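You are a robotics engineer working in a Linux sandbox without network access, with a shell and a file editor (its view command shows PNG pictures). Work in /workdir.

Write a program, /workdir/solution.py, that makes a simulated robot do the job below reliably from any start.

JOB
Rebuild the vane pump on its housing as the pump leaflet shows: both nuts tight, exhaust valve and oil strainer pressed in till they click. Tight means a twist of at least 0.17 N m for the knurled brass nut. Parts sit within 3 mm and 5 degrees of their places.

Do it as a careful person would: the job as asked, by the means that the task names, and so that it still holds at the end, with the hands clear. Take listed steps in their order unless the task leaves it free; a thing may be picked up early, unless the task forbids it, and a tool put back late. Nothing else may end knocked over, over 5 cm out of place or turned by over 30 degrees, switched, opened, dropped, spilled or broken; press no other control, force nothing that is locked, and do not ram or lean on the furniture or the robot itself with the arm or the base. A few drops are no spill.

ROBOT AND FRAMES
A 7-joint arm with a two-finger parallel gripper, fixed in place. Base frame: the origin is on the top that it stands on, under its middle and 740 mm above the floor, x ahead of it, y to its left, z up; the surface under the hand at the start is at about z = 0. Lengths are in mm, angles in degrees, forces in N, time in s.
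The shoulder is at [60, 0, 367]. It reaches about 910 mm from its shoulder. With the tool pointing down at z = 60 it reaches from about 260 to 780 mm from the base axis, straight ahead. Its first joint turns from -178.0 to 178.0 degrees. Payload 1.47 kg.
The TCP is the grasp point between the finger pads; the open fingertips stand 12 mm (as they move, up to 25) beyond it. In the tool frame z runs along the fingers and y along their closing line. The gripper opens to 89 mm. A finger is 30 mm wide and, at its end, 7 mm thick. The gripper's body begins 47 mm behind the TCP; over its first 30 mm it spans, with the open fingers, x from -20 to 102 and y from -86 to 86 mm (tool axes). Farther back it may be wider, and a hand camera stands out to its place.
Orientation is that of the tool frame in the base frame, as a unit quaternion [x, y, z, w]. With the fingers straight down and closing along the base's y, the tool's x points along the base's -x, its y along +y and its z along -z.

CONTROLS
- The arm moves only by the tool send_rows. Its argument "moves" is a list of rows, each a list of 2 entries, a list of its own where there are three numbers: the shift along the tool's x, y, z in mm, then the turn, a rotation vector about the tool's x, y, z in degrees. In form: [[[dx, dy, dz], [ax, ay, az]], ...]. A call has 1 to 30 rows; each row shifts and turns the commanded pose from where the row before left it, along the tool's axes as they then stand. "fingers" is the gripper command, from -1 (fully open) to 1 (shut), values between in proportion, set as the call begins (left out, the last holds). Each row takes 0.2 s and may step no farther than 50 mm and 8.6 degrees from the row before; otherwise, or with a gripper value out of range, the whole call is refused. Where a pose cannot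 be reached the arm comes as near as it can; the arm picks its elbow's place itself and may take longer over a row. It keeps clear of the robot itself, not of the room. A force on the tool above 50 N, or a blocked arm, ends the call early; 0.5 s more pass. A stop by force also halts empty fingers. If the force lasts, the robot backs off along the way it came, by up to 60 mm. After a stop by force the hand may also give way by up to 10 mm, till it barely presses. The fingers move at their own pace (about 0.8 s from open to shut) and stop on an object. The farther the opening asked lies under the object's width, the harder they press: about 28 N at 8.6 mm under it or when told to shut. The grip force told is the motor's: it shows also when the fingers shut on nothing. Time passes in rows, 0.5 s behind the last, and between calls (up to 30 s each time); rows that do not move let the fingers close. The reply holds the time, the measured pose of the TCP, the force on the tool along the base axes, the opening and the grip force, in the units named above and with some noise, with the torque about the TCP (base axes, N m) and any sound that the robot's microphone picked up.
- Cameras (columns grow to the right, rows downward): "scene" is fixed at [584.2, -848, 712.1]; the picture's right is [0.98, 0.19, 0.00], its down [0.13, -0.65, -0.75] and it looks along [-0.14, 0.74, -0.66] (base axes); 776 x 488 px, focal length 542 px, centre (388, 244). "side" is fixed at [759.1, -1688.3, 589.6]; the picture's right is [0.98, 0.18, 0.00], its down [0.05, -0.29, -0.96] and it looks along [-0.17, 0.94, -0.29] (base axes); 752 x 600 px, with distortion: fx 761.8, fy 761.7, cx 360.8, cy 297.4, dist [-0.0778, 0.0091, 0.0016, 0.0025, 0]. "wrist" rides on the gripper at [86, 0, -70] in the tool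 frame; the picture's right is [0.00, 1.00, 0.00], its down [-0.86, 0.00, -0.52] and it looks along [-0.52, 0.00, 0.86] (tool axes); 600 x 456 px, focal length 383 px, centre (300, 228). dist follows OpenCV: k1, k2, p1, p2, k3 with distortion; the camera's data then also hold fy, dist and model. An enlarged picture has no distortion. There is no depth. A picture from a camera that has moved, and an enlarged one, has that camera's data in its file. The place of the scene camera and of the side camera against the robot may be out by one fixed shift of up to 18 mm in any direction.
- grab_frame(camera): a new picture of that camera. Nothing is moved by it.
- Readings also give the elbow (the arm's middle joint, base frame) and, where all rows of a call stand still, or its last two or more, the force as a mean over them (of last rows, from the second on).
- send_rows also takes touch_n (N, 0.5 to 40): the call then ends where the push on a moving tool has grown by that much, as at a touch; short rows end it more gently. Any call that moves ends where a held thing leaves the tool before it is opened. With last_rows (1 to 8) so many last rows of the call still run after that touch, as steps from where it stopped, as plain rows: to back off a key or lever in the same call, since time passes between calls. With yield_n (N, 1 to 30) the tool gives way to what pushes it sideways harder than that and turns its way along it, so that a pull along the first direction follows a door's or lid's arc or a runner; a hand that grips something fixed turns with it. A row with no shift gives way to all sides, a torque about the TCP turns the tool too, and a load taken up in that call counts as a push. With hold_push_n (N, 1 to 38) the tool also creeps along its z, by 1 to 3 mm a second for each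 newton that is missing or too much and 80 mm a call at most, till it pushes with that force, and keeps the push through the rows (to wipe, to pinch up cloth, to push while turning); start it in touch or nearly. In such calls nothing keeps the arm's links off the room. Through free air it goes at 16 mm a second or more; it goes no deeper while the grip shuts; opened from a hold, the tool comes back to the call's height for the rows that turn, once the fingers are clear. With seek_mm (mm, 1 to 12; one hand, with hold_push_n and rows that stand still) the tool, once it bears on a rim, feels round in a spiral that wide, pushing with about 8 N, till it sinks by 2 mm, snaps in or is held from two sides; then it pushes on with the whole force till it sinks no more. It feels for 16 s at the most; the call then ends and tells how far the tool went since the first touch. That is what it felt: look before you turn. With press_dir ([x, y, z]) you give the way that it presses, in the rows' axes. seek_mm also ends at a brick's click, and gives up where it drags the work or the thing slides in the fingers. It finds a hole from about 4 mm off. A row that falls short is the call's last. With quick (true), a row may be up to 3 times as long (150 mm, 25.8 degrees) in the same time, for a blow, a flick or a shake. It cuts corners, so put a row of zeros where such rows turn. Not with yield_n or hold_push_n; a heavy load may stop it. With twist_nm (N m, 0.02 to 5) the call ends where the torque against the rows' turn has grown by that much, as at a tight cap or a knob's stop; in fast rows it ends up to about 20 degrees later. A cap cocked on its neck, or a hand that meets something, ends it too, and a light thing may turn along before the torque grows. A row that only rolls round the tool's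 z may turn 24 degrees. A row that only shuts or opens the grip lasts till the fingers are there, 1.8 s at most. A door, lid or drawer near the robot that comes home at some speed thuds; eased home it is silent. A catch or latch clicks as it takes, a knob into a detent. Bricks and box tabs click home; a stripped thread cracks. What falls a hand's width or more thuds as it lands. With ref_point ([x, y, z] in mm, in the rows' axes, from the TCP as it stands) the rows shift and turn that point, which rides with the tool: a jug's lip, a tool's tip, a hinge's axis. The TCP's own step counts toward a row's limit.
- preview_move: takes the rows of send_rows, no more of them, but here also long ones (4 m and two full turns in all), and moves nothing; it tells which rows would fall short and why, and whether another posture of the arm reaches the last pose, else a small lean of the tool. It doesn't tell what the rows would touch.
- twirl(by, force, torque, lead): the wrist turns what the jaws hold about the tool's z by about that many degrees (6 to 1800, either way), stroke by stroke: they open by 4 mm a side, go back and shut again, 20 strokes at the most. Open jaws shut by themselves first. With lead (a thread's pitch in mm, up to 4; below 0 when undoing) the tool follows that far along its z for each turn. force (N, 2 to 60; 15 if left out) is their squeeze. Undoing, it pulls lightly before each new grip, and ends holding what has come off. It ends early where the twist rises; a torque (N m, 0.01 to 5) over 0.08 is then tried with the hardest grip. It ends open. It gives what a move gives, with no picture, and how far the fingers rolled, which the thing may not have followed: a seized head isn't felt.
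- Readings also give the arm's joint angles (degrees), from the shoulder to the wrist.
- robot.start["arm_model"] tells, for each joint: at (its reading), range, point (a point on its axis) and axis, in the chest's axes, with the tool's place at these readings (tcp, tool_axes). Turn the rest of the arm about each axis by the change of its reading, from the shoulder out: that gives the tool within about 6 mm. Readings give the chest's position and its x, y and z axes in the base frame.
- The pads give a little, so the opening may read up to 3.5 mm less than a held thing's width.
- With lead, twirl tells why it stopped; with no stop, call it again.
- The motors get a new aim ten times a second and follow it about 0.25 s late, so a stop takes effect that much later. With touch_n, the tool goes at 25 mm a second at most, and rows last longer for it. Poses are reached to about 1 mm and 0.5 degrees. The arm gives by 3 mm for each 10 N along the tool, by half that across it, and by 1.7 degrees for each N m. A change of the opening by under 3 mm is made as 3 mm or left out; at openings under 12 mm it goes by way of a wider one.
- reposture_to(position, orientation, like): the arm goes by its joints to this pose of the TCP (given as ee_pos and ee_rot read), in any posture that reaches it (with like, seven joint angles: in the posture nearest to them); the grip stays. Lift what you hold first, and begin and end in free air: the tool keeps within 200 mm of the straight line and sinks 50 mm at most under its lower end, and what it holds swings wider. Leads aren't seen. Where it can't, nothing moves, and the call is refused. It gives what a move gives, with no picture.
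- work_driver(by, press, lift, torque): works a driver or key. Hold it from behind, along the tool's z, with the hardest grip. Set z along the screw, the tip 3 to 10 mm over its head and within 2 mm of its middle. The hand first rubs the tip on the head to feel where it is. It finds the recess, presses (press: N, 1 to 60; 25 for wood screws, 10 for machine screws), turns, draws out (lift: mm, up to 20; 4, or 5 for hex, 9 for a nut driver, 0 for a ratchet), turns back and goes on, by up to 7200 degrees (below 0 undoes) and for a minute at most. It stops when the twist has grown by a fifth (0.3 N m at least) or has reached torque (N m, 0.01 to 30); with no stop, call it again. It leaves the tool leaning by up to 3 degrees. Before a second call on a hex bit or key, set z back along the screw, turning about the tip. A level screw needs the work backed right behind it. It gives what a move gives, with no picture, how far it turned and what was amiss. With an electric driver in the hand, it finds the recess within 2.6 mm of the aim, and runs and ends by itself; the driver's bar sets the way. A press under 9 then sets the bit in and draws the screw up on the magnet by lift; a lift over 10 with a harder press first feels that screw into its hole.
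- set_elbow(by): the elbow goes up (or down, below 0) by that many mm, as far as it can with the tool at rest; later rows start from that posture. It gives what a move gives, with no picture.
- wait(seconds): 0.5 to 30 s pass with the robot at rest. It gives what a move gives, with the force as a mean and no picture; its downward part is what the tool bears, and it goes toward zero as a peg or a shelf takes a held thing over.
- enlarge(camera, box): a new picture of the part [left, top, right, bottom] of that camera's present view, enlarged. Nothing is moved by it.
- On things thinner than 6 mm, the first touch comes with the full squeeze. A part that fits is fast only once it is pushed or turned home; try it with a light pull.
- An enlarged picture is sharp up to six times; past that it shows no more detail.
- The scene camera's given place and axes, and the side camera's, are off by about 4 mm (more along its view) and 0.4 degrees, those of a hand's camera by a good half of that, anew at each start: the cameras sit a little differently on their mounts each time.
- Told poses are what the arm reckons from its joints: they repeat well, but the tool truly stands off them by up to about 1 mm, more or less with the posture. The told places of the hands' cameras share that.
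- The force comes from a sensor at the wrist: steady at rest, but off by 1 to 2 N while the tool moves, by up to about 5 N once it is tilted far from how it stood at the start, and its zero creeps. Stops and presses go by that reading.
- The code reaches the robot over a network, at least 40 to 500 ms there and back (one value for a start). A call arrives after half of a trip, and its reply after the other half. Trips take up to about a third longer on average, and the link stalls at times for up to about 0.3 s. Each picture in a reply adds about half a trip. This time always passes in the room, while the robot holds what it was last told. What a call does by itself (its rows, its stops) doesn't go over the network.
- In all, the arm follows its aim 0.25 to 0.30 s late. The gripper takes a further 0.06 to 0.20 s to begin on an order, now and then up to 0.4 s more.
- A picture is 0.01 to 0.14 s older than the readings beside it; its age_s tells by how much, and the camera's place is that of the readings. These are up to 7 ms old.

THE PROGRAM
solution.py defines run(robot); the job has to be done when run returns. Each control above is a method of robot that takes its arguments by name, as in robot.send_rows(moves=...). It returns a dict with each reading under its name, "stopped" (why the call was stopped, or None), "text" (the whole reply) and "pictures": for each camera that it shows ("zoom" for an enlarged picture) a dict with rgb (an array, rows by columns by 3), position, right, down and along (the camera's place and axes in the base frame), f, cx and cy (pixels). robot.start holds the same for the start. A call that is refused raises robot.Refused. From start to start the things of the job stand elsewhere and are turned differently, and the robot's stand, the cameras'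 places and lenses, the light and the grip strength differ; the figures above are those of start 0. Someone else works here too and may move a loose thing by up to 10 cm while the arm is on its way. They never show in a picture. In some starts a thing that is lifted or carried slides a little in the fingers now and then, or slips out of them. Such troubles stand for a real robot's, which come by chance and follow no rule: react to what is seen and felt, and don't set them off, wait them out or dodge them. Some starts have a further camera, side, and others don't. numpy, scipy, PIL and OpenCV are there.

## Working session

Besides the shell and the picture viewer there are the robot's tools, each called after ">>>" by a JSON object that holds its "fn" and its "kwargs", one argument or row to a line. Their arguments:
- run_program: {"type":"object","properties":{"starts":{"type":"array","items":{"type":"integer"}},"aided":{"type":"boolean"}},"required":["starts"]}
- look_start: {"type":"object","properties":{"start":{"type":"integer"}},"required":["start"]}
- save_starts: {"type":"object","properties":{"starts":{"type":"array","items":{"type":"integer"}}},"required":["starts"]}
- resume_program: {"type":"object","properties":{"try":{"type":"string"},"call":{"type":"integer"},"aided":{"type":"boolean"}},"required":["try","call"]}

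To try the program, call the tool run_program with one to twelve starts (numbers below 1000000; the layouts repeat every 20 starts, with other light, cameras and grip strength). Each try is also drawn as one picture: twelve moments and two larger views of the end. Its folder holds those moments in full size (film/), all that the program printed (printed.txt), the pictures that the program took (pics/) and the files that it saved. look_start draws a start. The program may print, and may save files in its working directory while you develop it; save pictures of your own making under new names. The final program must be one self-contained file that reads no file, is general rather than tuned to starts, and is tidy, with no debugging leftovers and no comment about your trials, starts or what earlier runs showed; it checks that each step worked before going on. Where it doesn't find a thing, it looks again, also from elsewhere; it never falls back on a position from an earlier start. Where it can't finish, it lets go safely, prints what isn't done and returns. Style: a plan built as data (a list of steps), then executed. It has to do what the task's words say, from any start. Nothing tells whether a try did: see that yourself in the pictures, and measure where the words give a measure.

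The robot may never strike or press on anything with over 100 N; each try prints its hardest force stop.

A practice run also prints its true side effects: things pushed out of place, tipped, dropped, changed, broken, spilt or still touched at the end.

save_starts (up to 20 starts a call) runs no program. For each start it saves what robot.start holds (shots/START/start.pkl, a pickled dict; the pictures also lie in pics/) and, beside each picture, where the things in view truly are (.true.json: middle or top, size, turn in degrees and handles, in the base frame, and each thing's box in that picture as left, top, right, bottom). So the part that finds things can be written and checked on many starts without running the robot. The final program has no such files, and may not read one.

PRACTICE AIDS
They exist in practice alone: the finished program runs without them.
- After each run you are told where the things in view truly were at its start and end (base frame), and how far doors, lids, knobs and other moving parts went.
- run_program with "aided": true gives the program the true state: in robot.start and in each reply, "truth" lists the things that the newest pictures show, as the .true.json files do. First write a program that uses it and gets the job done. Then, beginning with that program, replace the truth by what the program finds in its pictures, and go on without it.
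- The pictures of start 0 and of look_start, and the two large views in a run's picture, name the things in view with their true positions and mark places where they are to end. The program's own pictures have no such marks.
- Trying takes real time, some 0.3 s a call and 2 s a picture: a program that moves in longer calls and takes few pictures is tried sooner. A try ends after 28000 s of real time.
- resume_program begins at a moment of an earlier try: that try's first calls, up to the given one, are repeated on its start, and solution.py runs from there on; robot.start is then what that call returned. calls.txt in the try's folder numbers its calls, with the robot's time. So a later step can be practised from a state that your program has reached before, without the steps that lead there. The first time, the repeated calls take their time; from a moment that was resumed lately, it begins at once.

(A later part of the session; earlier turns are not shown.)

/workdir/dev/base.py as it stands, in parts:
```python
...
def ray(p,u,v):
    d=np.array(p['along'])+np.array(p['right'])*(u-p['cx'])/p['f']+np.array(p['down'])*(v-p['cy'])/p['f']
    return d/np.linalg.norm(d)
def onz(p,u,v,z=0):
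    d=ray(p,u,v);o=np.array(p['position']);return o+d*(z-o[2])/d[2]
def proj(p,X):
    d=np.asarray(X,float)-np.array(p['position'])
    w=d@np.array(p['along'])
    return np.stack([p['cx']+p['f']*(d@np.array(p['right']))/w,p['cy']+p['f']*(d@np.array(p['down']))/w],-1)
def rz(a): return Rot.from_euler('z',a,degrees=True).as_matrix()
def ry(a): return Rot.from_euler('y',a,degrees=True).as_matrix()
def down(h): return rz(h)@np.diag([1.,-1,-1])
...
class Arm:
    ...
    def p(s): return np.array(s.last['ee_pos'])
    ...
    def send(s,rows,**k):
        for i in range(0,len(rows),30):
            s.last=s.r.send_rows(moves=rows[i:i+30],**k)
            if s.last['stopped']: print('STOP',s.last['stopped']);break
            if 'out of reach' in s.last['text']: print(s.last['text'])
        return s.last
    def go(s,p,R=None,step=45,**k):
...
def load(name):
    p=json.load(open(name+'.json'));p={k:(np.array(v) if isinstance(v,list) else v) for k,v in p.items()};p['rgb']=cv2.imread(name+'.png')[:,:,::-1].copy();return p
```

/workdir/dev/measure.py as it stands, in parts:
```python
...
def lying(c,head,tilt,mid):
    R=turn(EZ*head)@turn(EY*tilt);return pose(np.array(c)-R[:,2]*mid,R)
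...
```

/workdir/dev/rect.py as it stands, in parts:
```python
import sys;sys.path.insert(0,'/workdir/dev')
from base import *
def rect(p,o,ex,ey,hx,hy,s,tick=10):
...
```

View /workdir/v/a.png

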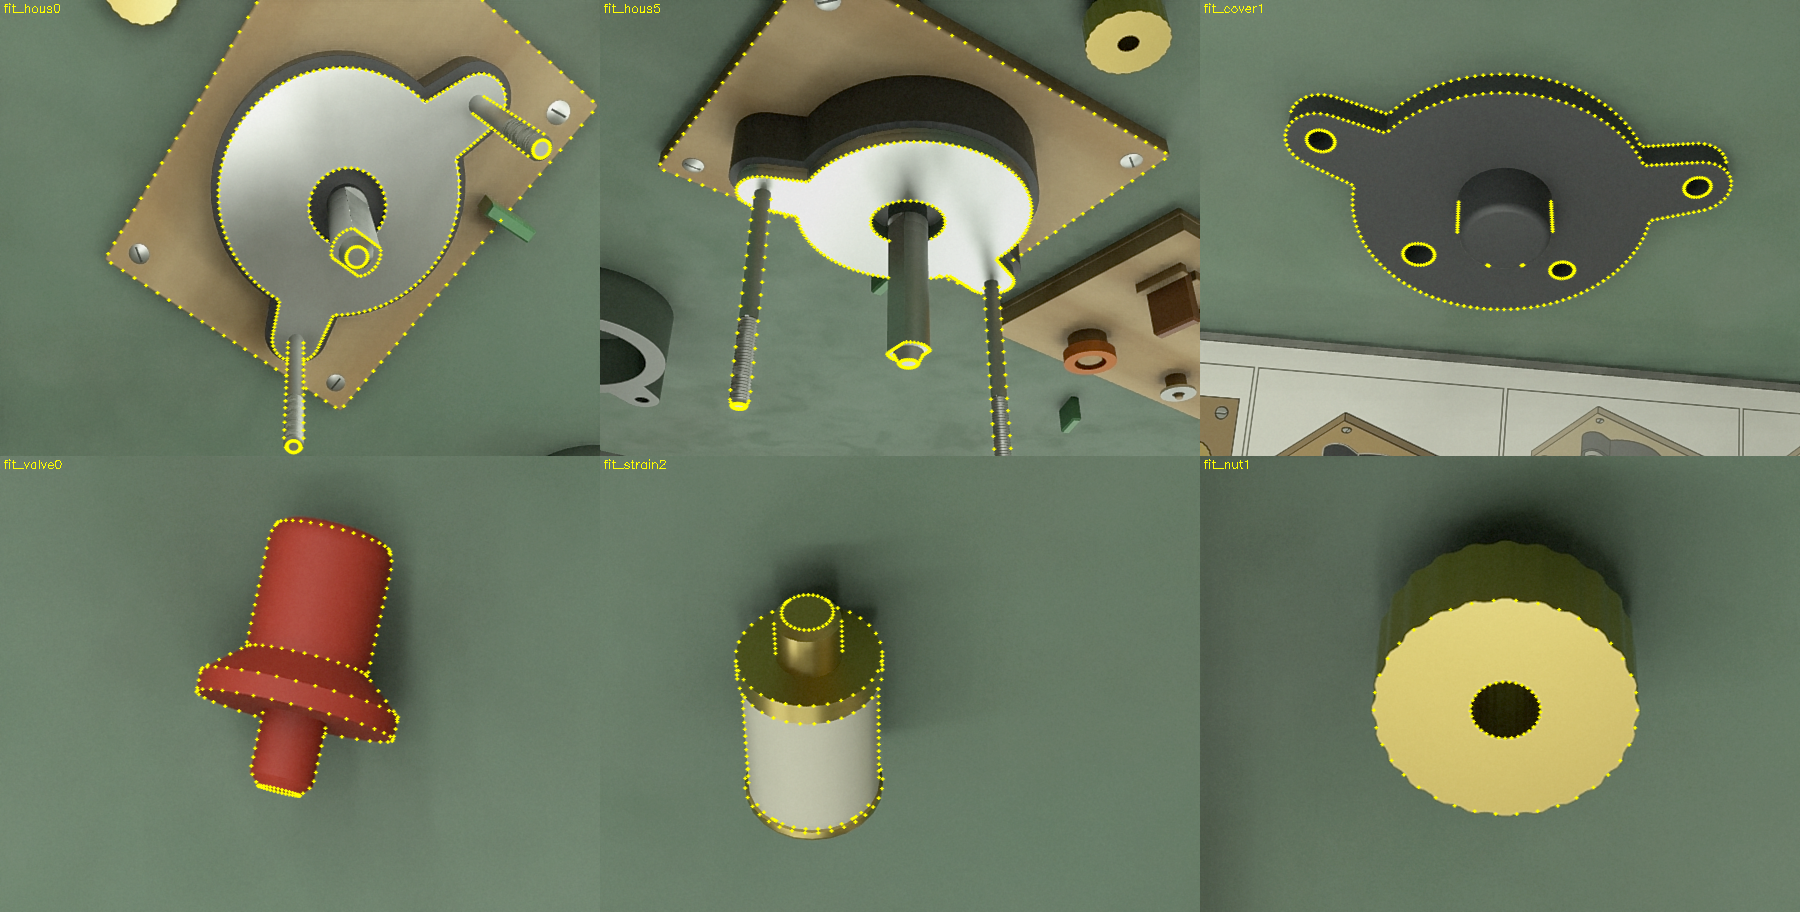

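```bash
cd /workdir
cat dev/base.py > solution.py && cat >> solution.py <<'EOF'
Z=[[0,0,0],[0,0,0]]
def run(robot):
    a=Arm(robot)
    out=open('log.txt','w')
    def P(*x): print(*x,file=out,flush=True)
    def S(tag,r): P(tag,r['ee_pos'],np.round(Rot.from_matrix(down(0).T@a.R).as_rotvec(degrees=True),2),r['wrist_force'],r['moment'],r['opening'],r['time_s'],r['stopped'])
    S('go',a.go([380,-250,80],down(0)))
    for i in range(2): S('still',a.send([Z]))
    a.last=robot.wait(seconds=2);S('wait',a.last)
    for d in [.2,.2,.2,.2,-.2,-.2,-.2,-.2,1,1,-1,-1,5,-5]: S(f'x{d}',a.send([[[d,0,0],[0,0,0]]]))
    for d in [.3,.3,.3,-.3,-.3,-.3,5,-5]: S(f'y{d}',a.send([[[0,d,0],[0,0,0]]]))
    for d in [.3,.3,-.3,-.3,10,-10]: S(f'z{d}',a.send([[[0,0,d],[0,0,0]]]))
    for d in [.3,.3,-.3,-.3]: S(f'rz{d}',a.send([[[0,0,0],[0,0,d]]]))
    def touch(tag,R,f,z0):
        a.go([380,-250,z0+10],R,fingers=f);a.send([Z]*3);a.go([380,-250,z0],R)
        r=a.send([[(R.T@[0,0,-.6]).tolist(),[0,0,0]]]*30,touch_n=3);S(tag,r)
        if tag=='t-1': P(r['text'])
        r=a.send([Z]*3);S('  rest',r)
        if tag=='t-1': P(r['text'],list(r))
        a.go(a.p+[0,0,25])
    for f in [-1,-.8,-.5,-.2,.1,.45,.7,1]: touch(f't{f}',down(0),f,28)
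    for t in [15,30,45,60]: touch(f'tilt{t}',rz(30)@ry(-t)@down(0),.7,36)
    a.go([380,-250,80],down(0))
    for t in [15,30]: touch(f'lean{t}',rz(30)@ry(-t)@down(90),.7,38)
    a.go([380,-150,200],down(0))
    for tgt,h in [([219,7,30],0),([181,72,30],30),([167,124,30],40),([159,-109,30],-40),([250,0,30],0),([250,0,30],90),([800,-100,30],0)]:
        R=a.R;r=robot.preview_move(moves=[[(R.T@(np.array(tgt)+[0,0,100]-a.p)).tolist(),[0,0,-h]],[[0,0,100],[0,0,0]]]);P(tgt,h,r['text'],list(r))
EOF
```

```text
(no output)
```

>>> {"fn": "run_program", "kwargs": {
  "starts": [1],
  "aided": true
}}

```text
start 1: the program ran to its end; ended at 171 s after 129 calls; force stops 0; side effects: none; picture: runs/006_start1/film.png
truly, at the start (base frame, mm): orange shaft seal middle [496.0, -218.0, 23.0], turned -49.0 degrees; tall slotted rotor middle [219.0, 7.0, 13.0], turned -55.0 degrees; tall stator ring middle [259.0, -169.0, 13.0], turned -60.0 degrees; tall brown vane middle [531.0, -168.0, 25.0], turned 41.0 degrees; tall brown vane middle [557.0, -199.0, 25.0], turned 41.0 degrees; short slotted rotor middle [156.0, 216.0, 8.0], turned 20.0 degrees; short stator ring middle [365.0, 153.0, 8.0], turned -69.0 degrees; short green vane middle [414.0, -135.0, 16.0], turned -130.0 degrees; short green vane middle [487.0, -322.0, 8.0], turned -111.0 degrees; flat middle plate middle [727.0, -216.0, 15.0], turned -62.0 degrees; black end cover middle [628.0, -90.0, 11.0], turned -48.0 degrees; small steel washer middle [542.0, -271.0, 21.0], turned -49.0 degrees; small steel washer middle [581.0, -316.0, 21.0], turned -49.0 degrees; knurled brass nut middle [508.0, -23.0, 8.0], turned 0.0 degrees; knurled brass nut middle [484.0, 88.0, 8.0], turned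 -176.0 degrees; red exhaust valve middle [444.0, -434.0, 9.0], turned -152.0 degrees
truly, at the end (base frame, mm): orange shaft seal middle [496.0, -218.0, 23.0], turned -49.0 degrees; tall slotted rotor middle [219.0, 7.0, 13.0], turned -55.0 degrees; tall stator ring middle [259.0, -169.0, 13.0], turned -60.0 degrees; tall brown vane middle [531.0, -168.0, 25.0], turned 41.0 degrees; tall brown vane middle [557.0, -199.0, 25.0], turned 41.0 degrees; short slotted rotor middle [156.0, 216.0, 8.0], turned 20.0 degrees; short stator ring middle [365.0, 153.0, 8.0], turned -69.0 degrees; short green vane middle [414.0, -135.0, 16.0], turned -130.0 degrees; short green vane middle [487.0, -322.0, 8.0], turned -111.0 degrees; flat middle plate middle [727.0, -216.0, 15.0], turned -62.0 degrees; black end cover middle [628.0, -90.0, 11.0], turned -48.0 degrees; small steel washer middle [542.0, -271.0, 21.0], turned -49.0 degrees; small steel washer middle [581.0, -316.0, 21.0], turned -49.0 degrees; knurled brass nut middle [508.0, -23.0, 8.0], turned 0.0 degrees; knurled brass nut middle [484.0, 88.0, 8.0], turned -176.0 degrees; red exhaust valve middle [444.0, -434.0, 9.0], turned -152.0 degrees
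STOP stopped in row 30: the force on the tool changed by as much as was asked; the commanded pose now lies on the row's line, as far along as the tool got
STOP stopped in row 23: the force on the tool changed by as much as was asked; the commanded pose now lies on the row's line, as far along as the tool got
STOP stopped in row 16: the force on the tool changed by as much as was asked; the commanded pose now lies on the row's line, as far along as the tool got
STOP stopped in row 13: the force on the tool changed by as much as was asked; the commanded pose now lies on the row's line, as far along as the tool got
STOP stopped in row 10: the force on the tool changed by as much as was asked; the commanded pose now lies on the row's line, as far along as the tool got
STOP stopped in row 7: the force on the tool changed by as much as was asked; the commanded pose now lies on the row's line, as far along as the tool got
STOP stopped in row 8: the force on the tool changed by as much as was asked; the commanded pose now lies on the row's line, as far along as the tool got
STOP stopped in row 9: the force on the tool changed by as much as was asked; the commanded pose now lies on the row's line, as far along as the tool got
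STOP stopped in row 15: the force on the tool changed by as much as was asked; the commanded pose now lies on the row's line, as far along as the tool got
STOP stopped in row 14: the force on the tool changed by as much as was asked; the commanded pose now lies on the row's line, as far along as the tool got
STOP stopped in row 16: the force on the tool changed by as much as was asked; the commanded pose now lies on the row's line, as far along as the tool got
STOP stopped in row 21: the force on the tool changed by as much as was asked; the commanded pose now lies on the row's line, as far along as the tool got
STOP stopped in row 20: the force on the tool changed by as much as was asked; the commanded pose now lies on the row's line, as far along as the tool got
STOP stopped in row 20: the force on the tool changed by as much as was asked; the commanded pose now lies on the row's line, as far along as the tool got
```

```bash
cd /workdir; cat runs/006_start1/log.txt
```

```text
go [380.2, -250.6, 80.4] [ 0.23 -0.11  0.  ] [-0.1, -0.1, 0.0] [0.02, 0.0, 0.0] 88.7 5.0 None
still [380.2, -250.1, 80.1] [ 0.11 -0.11 -0.11] [-0.1, 0.0, 0.0] [0.0, -0.01, 0.0] 88.7 5.8 None
still [380.3, -250.1, 80.2] [ 0.11 -0.11 -0.11] [-0.1, 0.0, -0.1] [0.0, -0.01, 0.0] 88.7 6.6 None
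wait [380.2, -250.1, 80.2] [ 0.11 -0.11 -0.11] [-0.1, 0.0, 0.0] [0.0, -0.01, 0.0] 88.7 9.1 None
x0.2 [380.2, -250.1, 80.2] [ 0.11 -0.11 -0.11] [0.1, 0.0, 0.0] [0.01, 0.01, 0.0] 88.7 9.9 None
x0.2 [380.3, -250.1, 80.2] [ 0.11 -0.11 -0.11] [-0.1, 0.0, 0.0] [0.0, -0.01, 0.0] 88.7 10.7 None
x0.2 [380.3, -250.1, 80.2] [ 0.11 -0.11 -0.11] [0.0, 0.0, 0.0] [0.0, -0.01, 0.0] 88.7 11.5 None
x0.2 [380.2, -250.1, 80.2] [ 0.11 -0.11 -0.11] [-0.2, 0.0, 0.0] [0.0, -0.03, 0.0] 88.7 12.3 None
x-0.2 [380.3, -250.1, 80.2] [ 0.11 -0.11 -0.11] [0.0, -0.1, -0.1] [0.01, 0.0, 0.0] 88.7 13.1 None
x-0.2 [380.3, -250.1, 80.2] [ 0.11 -0.11 -0.11] [-0.1, -0.1, 0.0] [0.01, -0.02, 0.0] 88.7 13.9 None
x-0.2 [380.2, -250.1, 80.2] [ 0.11 -0.11 -0.11] [-0.1, -0.1, 0.0] [0.0, -0.01, 0.0] 88.7 14.7 None
x-0.2 [380.3, -250.1, 80.2] [ 0.11 -0.11 -0.11] [-0.1, -0.1, 0.1] [0.02, -0.01, 0.0] 88.7 15.5 None
x1 [381.1, -250.1, 80.0] [ 0.11 -0.11 -0.11] [-0.1, 0.1, 0.1] [-0.02, -0.02, 0.0] 88.7 16.2 None
x1 [382.4, -250.0, 81.1] [ 0.11 -0.11 -0.23] [-0.1, 0.0, 0.1] [0.0, -0.03, -0.01] 88.7 17.1 None
x-1 [381.2, -250.4, 80.8] [ 0.11 -0.11 -0.11] [-0.2, -0.1, 0.1] [0.01, -0.03, 0.0] 88.7 17.8 None
x-1 [380.0, -250.3, 80.9] [ 0.11 -0.11 -0.11] [-0.2, -0.1, 0.1] [0.0, -0.04, 0.0] 88.7 18.6 None
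x5 [384.8, -250.6, 80.5] [ 0.11 -0.11 -0.11] [0.1, -0.6, 0.2] [0.07, 0.0, -0.01] 88.7 19.4 None
x-5 [380.1, -250.1, 80.3] [ 0.11 -0.11 -0.11] [0.2, -0.2, 0.1] [0.03, 0.03, 0.0] 88.7 20.2 None
y0.3 [380.1, -250.1, 80.3] [ 0.11 -0.11 -0.23] [0.2, -0.2, 0.1] [0.03, 0.02, 0.01] 88.7 21.0 None
y0.3 [380.0, -250.9, 80.4] [ 0.11 -0.11 -0.23] [-0.1, -0.3, 0.0] [0.03, -0.02, 0.01] 88.7 21.8 None
y0.3 [380.0, -250.9, 80.4] [ 0.11 -0.11 -0.11] [-0.1, -0.1, 0.0] [0.02, -0.02, 0.01] 88.7 22.6 None
y-0.3 [380.0, -250.9, 80.4] [ 0.11 -0.11 -0.11] [-0.1, -0.2, 0.0] [0.02, -0.02, 0.0] 88.7 23.4 None
y-0.3 [380.0, -250.9, 80.4] [ 0.11 -0.11 -0.11] [-0.1, -0.2, 0.1] [0.03, -0.02, 0.0] 88.7 24.1 None
y-0.3 [380.2, -249.8, 80.5] [ 0.11 -0.11 -0.23] [-0.1, 0.0, 0.0] [0.0, -0.02, 0.0] 88.7 24.9 None
y5 [379.9, -254.8, 80.2] [ 0.23 -0.11 -0.23] [-0.1, -0.1, 0.1] [0.02, -0.02, 0.0] 88.7 25.7 None
y-5 [380.0, -250.4, 80.1] [ 0.11 -0.11 -0.11] [-0.1, 0.0, 0.0] [0.0, -0.02, 0.01] 88.7 26.5 None
z0.3 [380.1, -250.5, 80.2] [ 0.11 -0.11 -0.11] [0.0, 0.1, 0.1] [-0.02, 0.0, 0.0] 88.7 27.3 None
z0.3 [380.0, -250.5, 80.2] [ 0.11 -0.11 -0.11] [0.0, 0.0, 0.0] [-0.01, 0.0, 0.01] 88.7 28.1 None
z-0.3 [380.0, -250.5, 80.2] [ 0.11 -0.11 -0.11] [-0.1, 0.0, 0.1] [-0.01, -0.01, 0.0] 88.7 28.9 None
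z-0.3 [380.1, -250.5, 80.2] [ 0.11 -0.11 -0.23] [0.0, 0.1, 0.1] [-0.02, 0.0, 0.0] 88.7 29.7 None
z10 [380.4, -250.2, 70.3] [ 0.23 -0.11 -0.23] [0.1, 0.1, 0.1] [0.0, 0.01, 0.0] 88.7 30.5 None
z-10 [379.8, -249.9, 80.1] [ 0.11 -0.11 -0.11] [-0.2, -0.2, 0.0] [0.03, -0.04, 0.0] 88.7 31.3 None
rz0.3 [379.8, -250.0, 80.0] [ 0.11 -0.11  0.34] [-0.1, -0.1, 0.1] [0.03, -0.02, 0.01] 88.7 32.1 None
rz0.3 [379.8, -249.9, 80.0] [ 0.11 -0.11  0.34] [0.0, -0.1, 0.1] [0.01, 0.0, 0.0] 88.7 32.9 None
rz-0.3 [379.8, -249.9, 80.0] [ 0.23 -0.11  0.34] [0.1, -0.1, 0.2] [0.03, 0.01, 0.0] 88.7 33.6 None
rz-0.3 [379.8, -249.9, 80.0] [ 0.23 -0.11  0.34] [-0.1, -0.2, 0.1] [0.03, -0.01, 0.0] 88.7 34.4 None
t-1 [380.4, -250.6, 12.2] [-0.23  0.    0.11] [0.2, -0.3, 0.4] [0.03, 0.01, 0.0] 88.7 43.9 stopped in row 30: the force on the tool changed by as much as was asked; the commanded pose now lies on the row's line, as far along as the tool got
time_s: 43.9
ee_pos: [380.4, -250.6, 12.2]
ee_rot: [1.0, -0.001, 0.0, 0.002]
wrist_force: [0.2, -0.3, 0.4]
moment: [0.03, 0.01, 0.0]
opening: 88.7
grasp_force: 0.1
joint angles: [0.9, 39.7, -30.4, 133.5, 61.1, 21.4, -82.5]
elbow: [283.0, -22.9, 563.0]
joints allow a turn about the tool's z of: [260.0, -190.0]
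chest position: [0.0, 0.1, 367.0]
chest axes: [[1.0, 0.0, 0.0], [0.0, 1.0, 0.0], [0.0, 0.0, 1.0]]
stopped in row 30: the force on the tool changed by as much as was asked; the commanded pose now lies on the row's line, as far along as the tool got
  rest [380.3, -250.5, 12.2] [-0.23  0.    0.11] [0.1, -0.3, 0.2] [0.05, 0.02, 0.0] 88.7 45.1 None
time_s: 45.1
ee_pos: [380.3, -250.5, 12.2]
ee_rot: [1.0, -0.001, 0.0, 0.002]
wrist_force: [0.1, -0.3, 0.2]
mean force: [0.08, -0.29, 0.27]
moment: [0.05, 0.02, 0.0]
opening: 88.7
grasp_force: 0.1
joint angles: [0.9, 39.7, -30.3, 133.5, 61.1, 21.4, -82.5]
elbow: [282.1, -23.0, 563.1]
joints allow a turn about the tool's z of: [260.0, -190.0]
chest position: [0.0, 0.1, 367.0]
chest axes: [[1.0, 0.0, 0.0], [0.0, 1.0, 0.0], [0.0, 0.0, 1.0]] ['stopped', 'text', 'time_s', 'ee_pos', 'ee_rot', 'wrist_force', 'mean force', 'moment', 'opening', 'grasp_force', 'joint angles', 'elbow', "joints allow a turn about the tool's z of", 'chest position', 'chest axes', 'truth', 'pictures']
t-0.8 [380.4, -250.5, 15.6] [ 0.    0.   -0.23] [-0.1, 0.0, 0.5] [0.02, -0.01, 0.02] 80.1 54.5 stopped in row 23: the force on the tool changed by as much as was asked; the commanded pose now lies on the row's line, as far along as the tool got
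  rest [380.4, -250.5, 15.6] [ 0.    0.   -0.23] [0.0, 0.0, 0.4] [0.02, 0.02, 0.01] 80.1 55.7 None
t-0.5 [380.1, -250.3, 19.3] [ 0.    0.   -0.11] [0.1, -0.1, 0.2] [0.03, 0.0, 0.01] 66.8 63.6 stopped in row 16: the force on the tool changed by as much as was asked; the commanded pose now lies on the row's line, as far along as the tool got
  rest [380.1, -250.3, 19.4] [-0.11  0.   -0.11] [0.0, 0.1, 0.1] [0.01, -0.01, 0.0] 66.8 64.8 None
t-0.2 [380.3, -249.7, 22.5] [0.34 0.   0.34] [0.1, 0.2, 0.6] [0.02, 0.03, 0.01] 52.9 72.0 stopped in row 13: the force on the tool changed by as much as was asked; the commanded pose now lies on the row's line, as far along as the tool got
  rest [380.4, -249.8, 22.5] [0.34 0.11 0.34] [0.0, 0.0, 0.5] [0.03, 0.01, 0.0] 52.9 73.2 None
t0.1 [380.2, -250.4, 24.1] [-0.11  0.   -0.11] [0.0, -0.3, 0.4] [0.05, 0.0, 0.01] 40.0 79.8 stopped in row 10: the force on the tool changed by as much as was asked; the commanded pose now lies on the row's line, as far along as the tool got
  rest [380.2, -250.4, 24.1] [-0.11  0.11 -0.11] [0.1, -0.3, 0.2] [0.03, 0.0, 0.0] 40.0 81.0 None
t0.45 [379.9, -250.0, 25.3] [0.23 0.34 0.  ] [0.1, 0.0, 0.3] [0.02, 0.02, 0.01] 24.0 87.0 stopped in row 7: the force on the tool changed by as much as was asked; the commanded pose now lies on the row's line, as far along as the tool got
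  rest [379.9, -250.0, 25.3] [0.34 0.34 0.  ] [0.2, -0.1, 0.1] [0.02, 0.03, 0.01] 24.0 88.2 None
t0.7 [380.8, -249.9, 25.3] [-0.23  0.23  0.  ] [0.0, -0.1, 0.4] [0.03, 0.01, 0.0] 12.8 94.6 stopped in row 8: the force on the tool changed by as much as was asked; the commanded pose now lies on the row's line, as far along as the tool got
  rest [380.9, -250.1, 25.4] [-0.23  0.34  0.11] [-0.1, -0.1, 0.1] [0.03, 0.01, 0.01] 12.8 95.8 None
t1 [379.7, -250.3, 24.4] [ 0.11 -0.34  0.11] [0.0, -0.1, 0.3] [0.04, 0.01, 0.0] 0.0 102.3 stopped in row 9: the force on the tool changed by as much as was asked; the commanded pose now lies on the row's line, as far along as the tool got
  rest [379.7, -250.4, 24.4] [ 0.11 -0.34  0.11] [0.1, -0.1, 0.3] [0.02, 0.01, 0.0] 0.0 103.5 None
tilt15 [379.6, -250.3, 28.0] [  3.84  14.65 -30.11] [0.2, 0.1, 0.4] [0.03, 0.05, 0.02] 12.8 111.6 stopped in row 15: the force on the tool changed by as much as was asked; the commanded pose now lies on the row's line, as far along as the tool got
  rest [379.6, -250.4, 28.0] [  3.84  14.65 -30.11] [0.2, 0.0, 0.2] [0.02, 0.03, 0.02] 12.8 112.8 None
tilt30 [379.9, -250.3, 29.1] [  7.86  29.32 -29.56] [0.4, -0.7, 1.2] [0.09, 0.06, 0.07] 12.8 119.9 stopped in row 14: the force on the tool changed by as much as was asked; the commanded pose now lies on the row's line, as far along as the tool got
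  rest [379.8, -250.2, 29.1] [  7.86  29.32 -29.56] [0.6, -0.9, 1.3] [0.1, 0.05, 0.06] 12.8 121.1 None
tilt45 [380.3, -250.4, 28.2] [ 12.01  43.88 -28.54] [0.2, -0.7, 0.4] [0.09, 0.04, 0.11] 12.8 128.8 stopped in row 16: the force on the tool changed by as much as was asked; the commanded pose now lies on the row's line, as far along as the tool got
  rest [380.3, -250.4, 28.2] [ 12.01  43.88 -28.54] [0.4, -0.7, 0.3] [0.1, 0.07, 0.11] 12.8 130.0 None
tilt60 [379.7, -250.4, 25.4] [ 15.64  58.57 -26.92] [0.4, -1.3, 0.7] [0.11, 0.09, 0.21] 12.8 138.8 stopped in row 21: the force on the tool changed by as much as was asked; the commanded pose now lies on the row's line, as far along as the tool got
  rest [379.7, -250.4, 25.4] [ 15.64  58.57 -26.92] [0.5, -1.3, 0.6] [0.1, 0.11, 0.21] 12.8 140.0 None
lean15 [379.3, -250.9, 27.2] [  -8.89   15.97 -119.28] [-0.4, 0.1, 0.2] [0.03, -0.01, 0.02] 12.8 154.1 stopped in row 20: the force on the tool changed by as much as was asked; the commanded pose now lies on the row's line, as far along as the tool got
  rest [379.4, -250.9, 27.2] [  -8.89   15.97 -119.28] [-0.1, 0.0, 0.1] [0.01, 0.01, 0.02] 12.8 155.3 None
lean30 [380.2, -250.1, 28.0] [ -17.87   31.13 -116.85] [0.1, -0.2, 0.3] [0.07, 0.03, 0.05] 12.8 163.8 stopped in row 20: the force on the tool changed by as much as was asked; the commanded pose now lies on the row's line, as far along as the tool got
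  rest [380.2, -250.1, 28.0] [ -17.87   31.27 -116.83] [0.0, -0.2, 0.4] [0.07, 0.02, 0.05] 12.8 165.0 None
[219, 7, 30] 0 would fall short: row 1, 2 (row 1: the arm would meet the robot's body; short by 69.0 mm and 0.0 degrees; another posture of the arm reaches the last pose) ['stopped', 'text', 'would fall short', 'truth', 'pictures']
[181, 72, 30] 30 would fall short: row 1, 2 (row 1: the arm would meet the robot's body; short by 132.0 mm and 13.0 degrees; another posture of the arm reaches the last pose) ['stopped', 'text', 'would fall short', 'truth', 'pictures']
[167, 124, 30] 40 would fall short: row 1, 2 (row 1: the arm would meet the robot's body; short by 155.0 mm and 18.0 degrees; no clear posture reaches the last pose from here; it does with the tool turned by [23.0, 19.0, 0.0] degrees about the base axes) ['stopped', 'text', 'would fall short', 'truth', 'pictures']
[159, -109, 30] -40 would fall short: row 1, 2 (row 1: the arm would meet the robot's body; short by 115.0 mm and 20.0 degrees; no clear posture reaches the last pose from here; it does with the tool turned by [-3.0, 30.0, 0.0] degrees about the base axes) ['stopped', 'text', 'would fall short', 'truth', 'pictures']
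[250, 0, 30] 0 would fall short: row 1, 2 (row 1: the arm would meet the robot's body; short by 29.0 mm and 0.0 degrees; another posture of the arm reaches the last pose) ['stopped', 'text', 'would fall short', 'truth', 'pictures']
[250, 0, 30] 90 would fall short: row 1, 2 (row 1: the arm would meet the robot's body; short by 42.0 mm and 18.0 degrees; another posture of the arm reaches the last pose) ['stopped', 'text', 'would fall short', 'truth', 'pictures']
[800, -100, 30] 0 would fall short: row 1, 2 (row 1: joint 1 at its end (1 is at the shoulder); short by 27.0 mm and 0.0 degrees; no clear posture reaches the last pose from here; it does with the tool turned by [0.0, -30.0, 0.0] degrees about the base axes) ['stopped', 'text', 'would fall short', 'truth', 'pictures']
```

```bash
cd /workdir
python3 - <<'EOF'
import sys;sys.path.insert(0,'/workdir/dev')
from rect import *
ims=[]
for s in range(20):
    d=pickle.load(open(f'shots/{s}/start.pkl','rb'));p=d['pictures']['scene']
    T=json.load(open(f'/workdir/shots/{s}/pics/000_scene.true.json'))['things']
    t=[t for t in T if 'seal' in t['name']][0];R=rz(t['yaw']);o=np.array(t['centre'])*[1,1,0]
    im=rect(p,o+R@[-60,100,0],R[:,0],R[:,1],600,360,.4,5000)
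    for r,c in((0,(0,0,255)),(215,(255,0,0)),(715,(255,0,0))):
        q=R.T@(np.array([60,0,0])-o)-[-60,100,0];cv2.circle(im,(int((q[0]+600)*.4),int((360-q[1])*.4)),max(3,int(r*.4)),c,1)
    cv2.putText(im,str(s),(4,16),0,.6,(0,255,255),2);ims.append(im)
cv2.imwrite('v/a.png',np.vstack([np.hstack(ims[i:i+4]) for i in range(0,20,4)]))
def sc(s): return pickle.load(open(f'shots/{s}/start.pkl','rb'))['pictures']['scene']
print([onz(sc(0),*u,100).round() for u in[(93,190),(235,208),(289,116),(170,112)]],[onz(sc(2),*u,100).round() for u in[(32,110),(73,184),(262,118),(205,58)]],[onz(sc(3),*u,100).round() for u in[(96,192),(225,208),(267,113)]])
EOF
```

```text
[array([-139., -115.,  100.]), array([ 154., -117.,  100.]), array([137., 241., 100.]), array([-147.,  206.,  100.])] [array([-136., -137.,  100.]), array([ 133., -129.,  100.]), array([132., 215., 100.]), array([-141.,  213.,  100.])] [array([-163., -108.,  100.]), array([ 130., -100.,  100.]), array([113., 236., 100.])]
```

View /workdir/v/a.png

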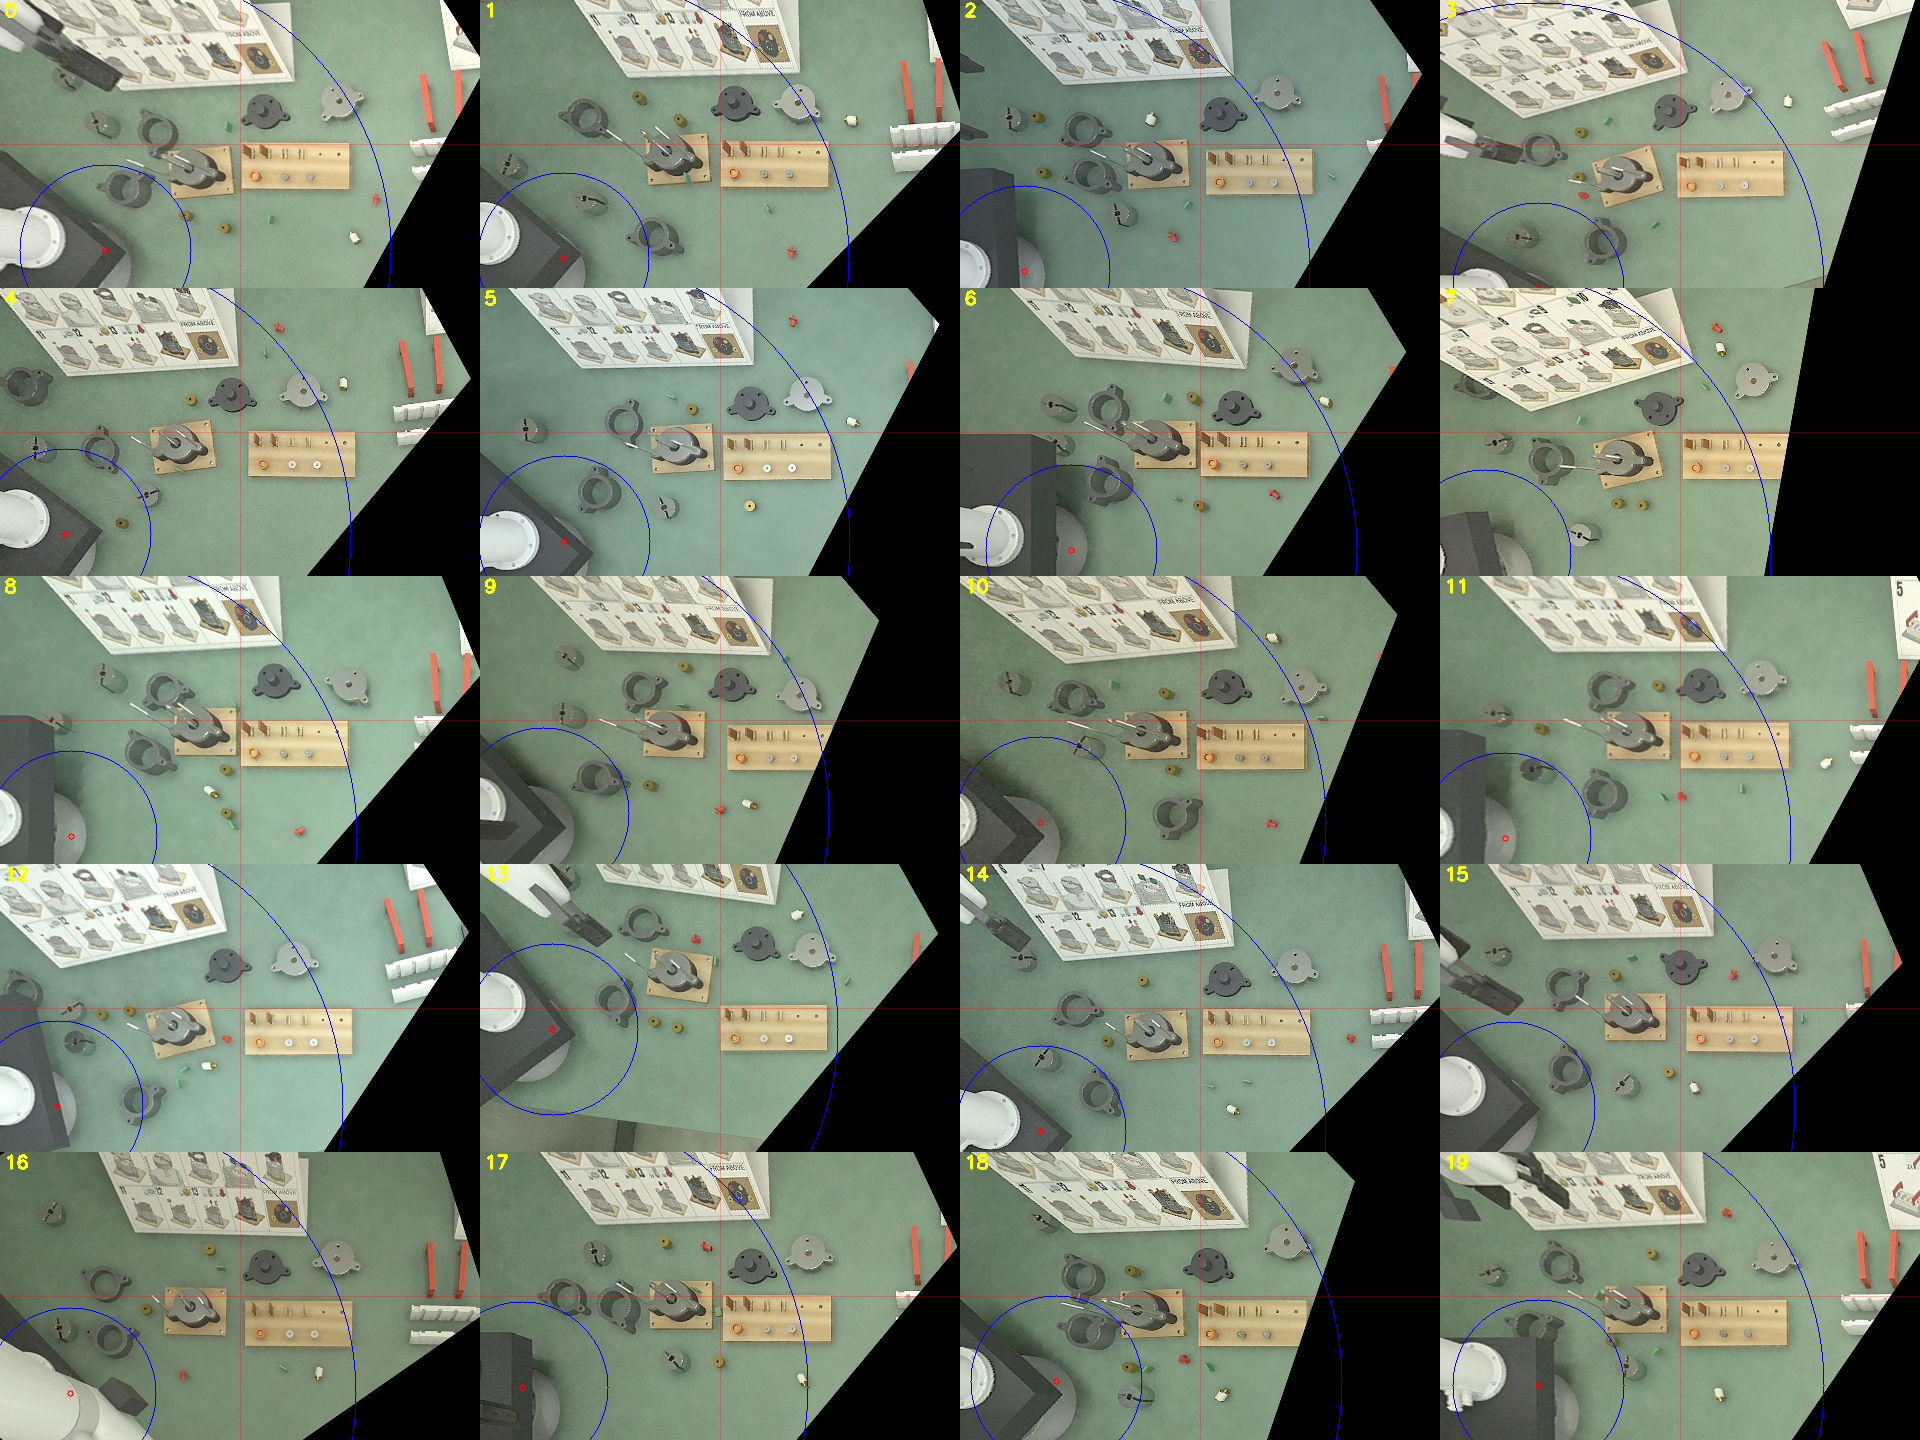

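```bash
cd /workdir && python3 - <<'EOF'
import sys;sys.path.insert(0,'/workdir/dev')
from rect import *
import glob
# colour statistics relative to the bench
def ch(rgb): 
    r=np.log(rgb.astype(np.float32)+6);return np.stack([r[...,0]-r[...,1],r[...,2]-r[...,1],r[...,1]],-1)
for cam in('scene','wrist'):
    out={}
    for s in range(20):
        d=pickle.load(open(f'shots/{s}/start.pkl','rb'));p=d['pictures'][cam];c=ch(cv2.GaussianBlur(p['rgb'],(0,0),.8))
        t0=np.median(c[c[...,0]<-.18],0);out.setdefault('table',[]).append(t0)
        for t in json.load(open(f'/workdir/shots/{s}/pics/000_{cam}.true.json'))['things']:
            R=rz(t['yaw']);X=np.array(t['centre']);n=t['name']
            pts={n:X}
            if 'seal' in n: pts={n:X+[10,0,3],'wood':X+R@[100,25,-11]}
            elif 'nut' in n: pts={n:X+[0,8,7]}
            elif 'ring' in n: pts={n:X+[36,0,X[2]]}
            elif 'rotor' in n or 'plate' in n or 'cover' in n: pts={n:X+R@[0,-20,t['foot_top_z'][1]-X[2] if 'cover' not in n else -3]}
            elif 'wash' in n: pts={n:X+[6,0,1]}
            for k,X in pts.items():
                u,v=proj(p,X).astype(int)
                if 0<=u<c.shape[1] and 0<=v<(c.shape[0] if cam=='scene' else 290) and (cam=='wrist' or k=='wood'): out.setdefault(k,[]).append(c[v,u]-t0)
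    for k,v in out.items(): print(cam,k,len(v),np.percentile(v,[10,50,90],axis=0).T.astype(float).round(2).tolist())
L=load('runs/004_start1/leaf');S=load('runs/002_start1/pics/001_zoom')
a,b=onz(L,121,180),onz(L,469,177);print(a,b,np.linalg.norm(a-b))
a,b=onz(S,146,293),onz(S,484,474);e=(b-a)/np.linalg.norm(b-a);n=np.cross([0,0,1],e)
for (u,v),o in(((247,20),a),((635,147),b)):
    d=ray(S,u,v);X=S['position']+d*((o-S['position'])@e)/(d@e);print('top',(X-o)@n,X[2])
print('foot',(onz(S,586,380)-b)@n,(onz(S,586,380)-b)@e)
W=load('shots/0/pics/000_wrist');q=[onz(W,*u,12) for u in[(160,173),(228,235),(408,97),(346,2)]];print([np.linalg.norm(q[i]-q[i-1]).round(1) for i in range(4)],rz(50)@(np.array([443,-197,0])-np.mean(q,0)))
EOF
```

```text
scene table 20 [[-0.3, -0.24, -0.22], [-0.31, -0.26, -0.19], [4.66, 4.79, 4.9]]
scene wood 20 [[0.38, 0.4, 0.43], [-0.24, -0.18, -0.16], [0.24, 0.35, 0.43]]
wrist table 20 [[-0.29, -0.24, -0.21], [-0.3, -0.25, -0.18], [4.46, 4.77, 4.91]]
wrist orange shaft seal 14 [[0.54, 0.67, 0.77], [-0.5, -0.35, -0.26], [-0.25, 0.02, 0.17]]
wrist wood 11 [[0.35, 0.36, 0.37], [-0.17, -0.15, -0.14], [0.35, 0.38, 0.45]]
wrist tall brown vane 26 [[0.52, 0.65, 0.74], [-0.54, -0.43, -0.16], [-1.38, -0.81, -0.36]]
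wrist short green vane 18 [[-0.4, -0.2, -0.08], [-0.34, -0.17, -0.09], [-0.84, -0.19, 0.27]]
wrist flat middle plate 4 [[0.17, 0.17, 0.19], [0.09, 0.12, 0.12], [0.15, 0.29, 0.56]]
wrist black end cover 13 [[0.16, 0.18, 0.19], [0.18, 0.19, 0.19], [-0.71, -0.55, -0.37]]
wrist small steel washer 19 [[0.22, 0.25, 0.3], [0.02, 0.09, 0.22], [0.33, 0.49, 0.73]]
wrist red exhaust valve 9 [[1.3, 1.41, 1.55], [-0.1, -0.04, 0.01], [-1.55, -1.19, -0.83]]
wrist short stator ring 10 [[0.16, 0.17, 0.18], [0.1, 0.14, 0.15], [-0.3, 0.04, 0.37]]
wrist knurled brass nut 19 [[0.25, 0.35, 0.37], [-0.59, -0.48, 0.13], [-0.16, 0.64, 0.78]]
wrist tall slotted rotor 4 [[0.18, 0.19, 0.22], [0.13, 0.15, 0.2], [0.26, 0.5, 0.7]]
wrist tall stator ring 4 [[0.16, 0.17, 0.18], [0.11, 0.15, 0.17], [-0.09, 0.3, 0.43]]
wrist short slotted rotor 1 [[0.18, 0.18, 0.18], [0.14, 0.14, 0.14], [0.26, 0.26, 0.26]]
[ 787.45169125 -158.4265142     0.        ] [502.04622961 154.41478079   0.        ] 423.4689520912766
top 151.34930110674472 266.73310949256444
top 145.46768378655585 269.6466237043925
foot 194.07458293935065 -3.8800053732328417
[np.float64(259.5), np.float64(107.5), np.float64(258.9), np.float64(107.5)] [-93.51811687 -30.18765974 -12.        ]
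```

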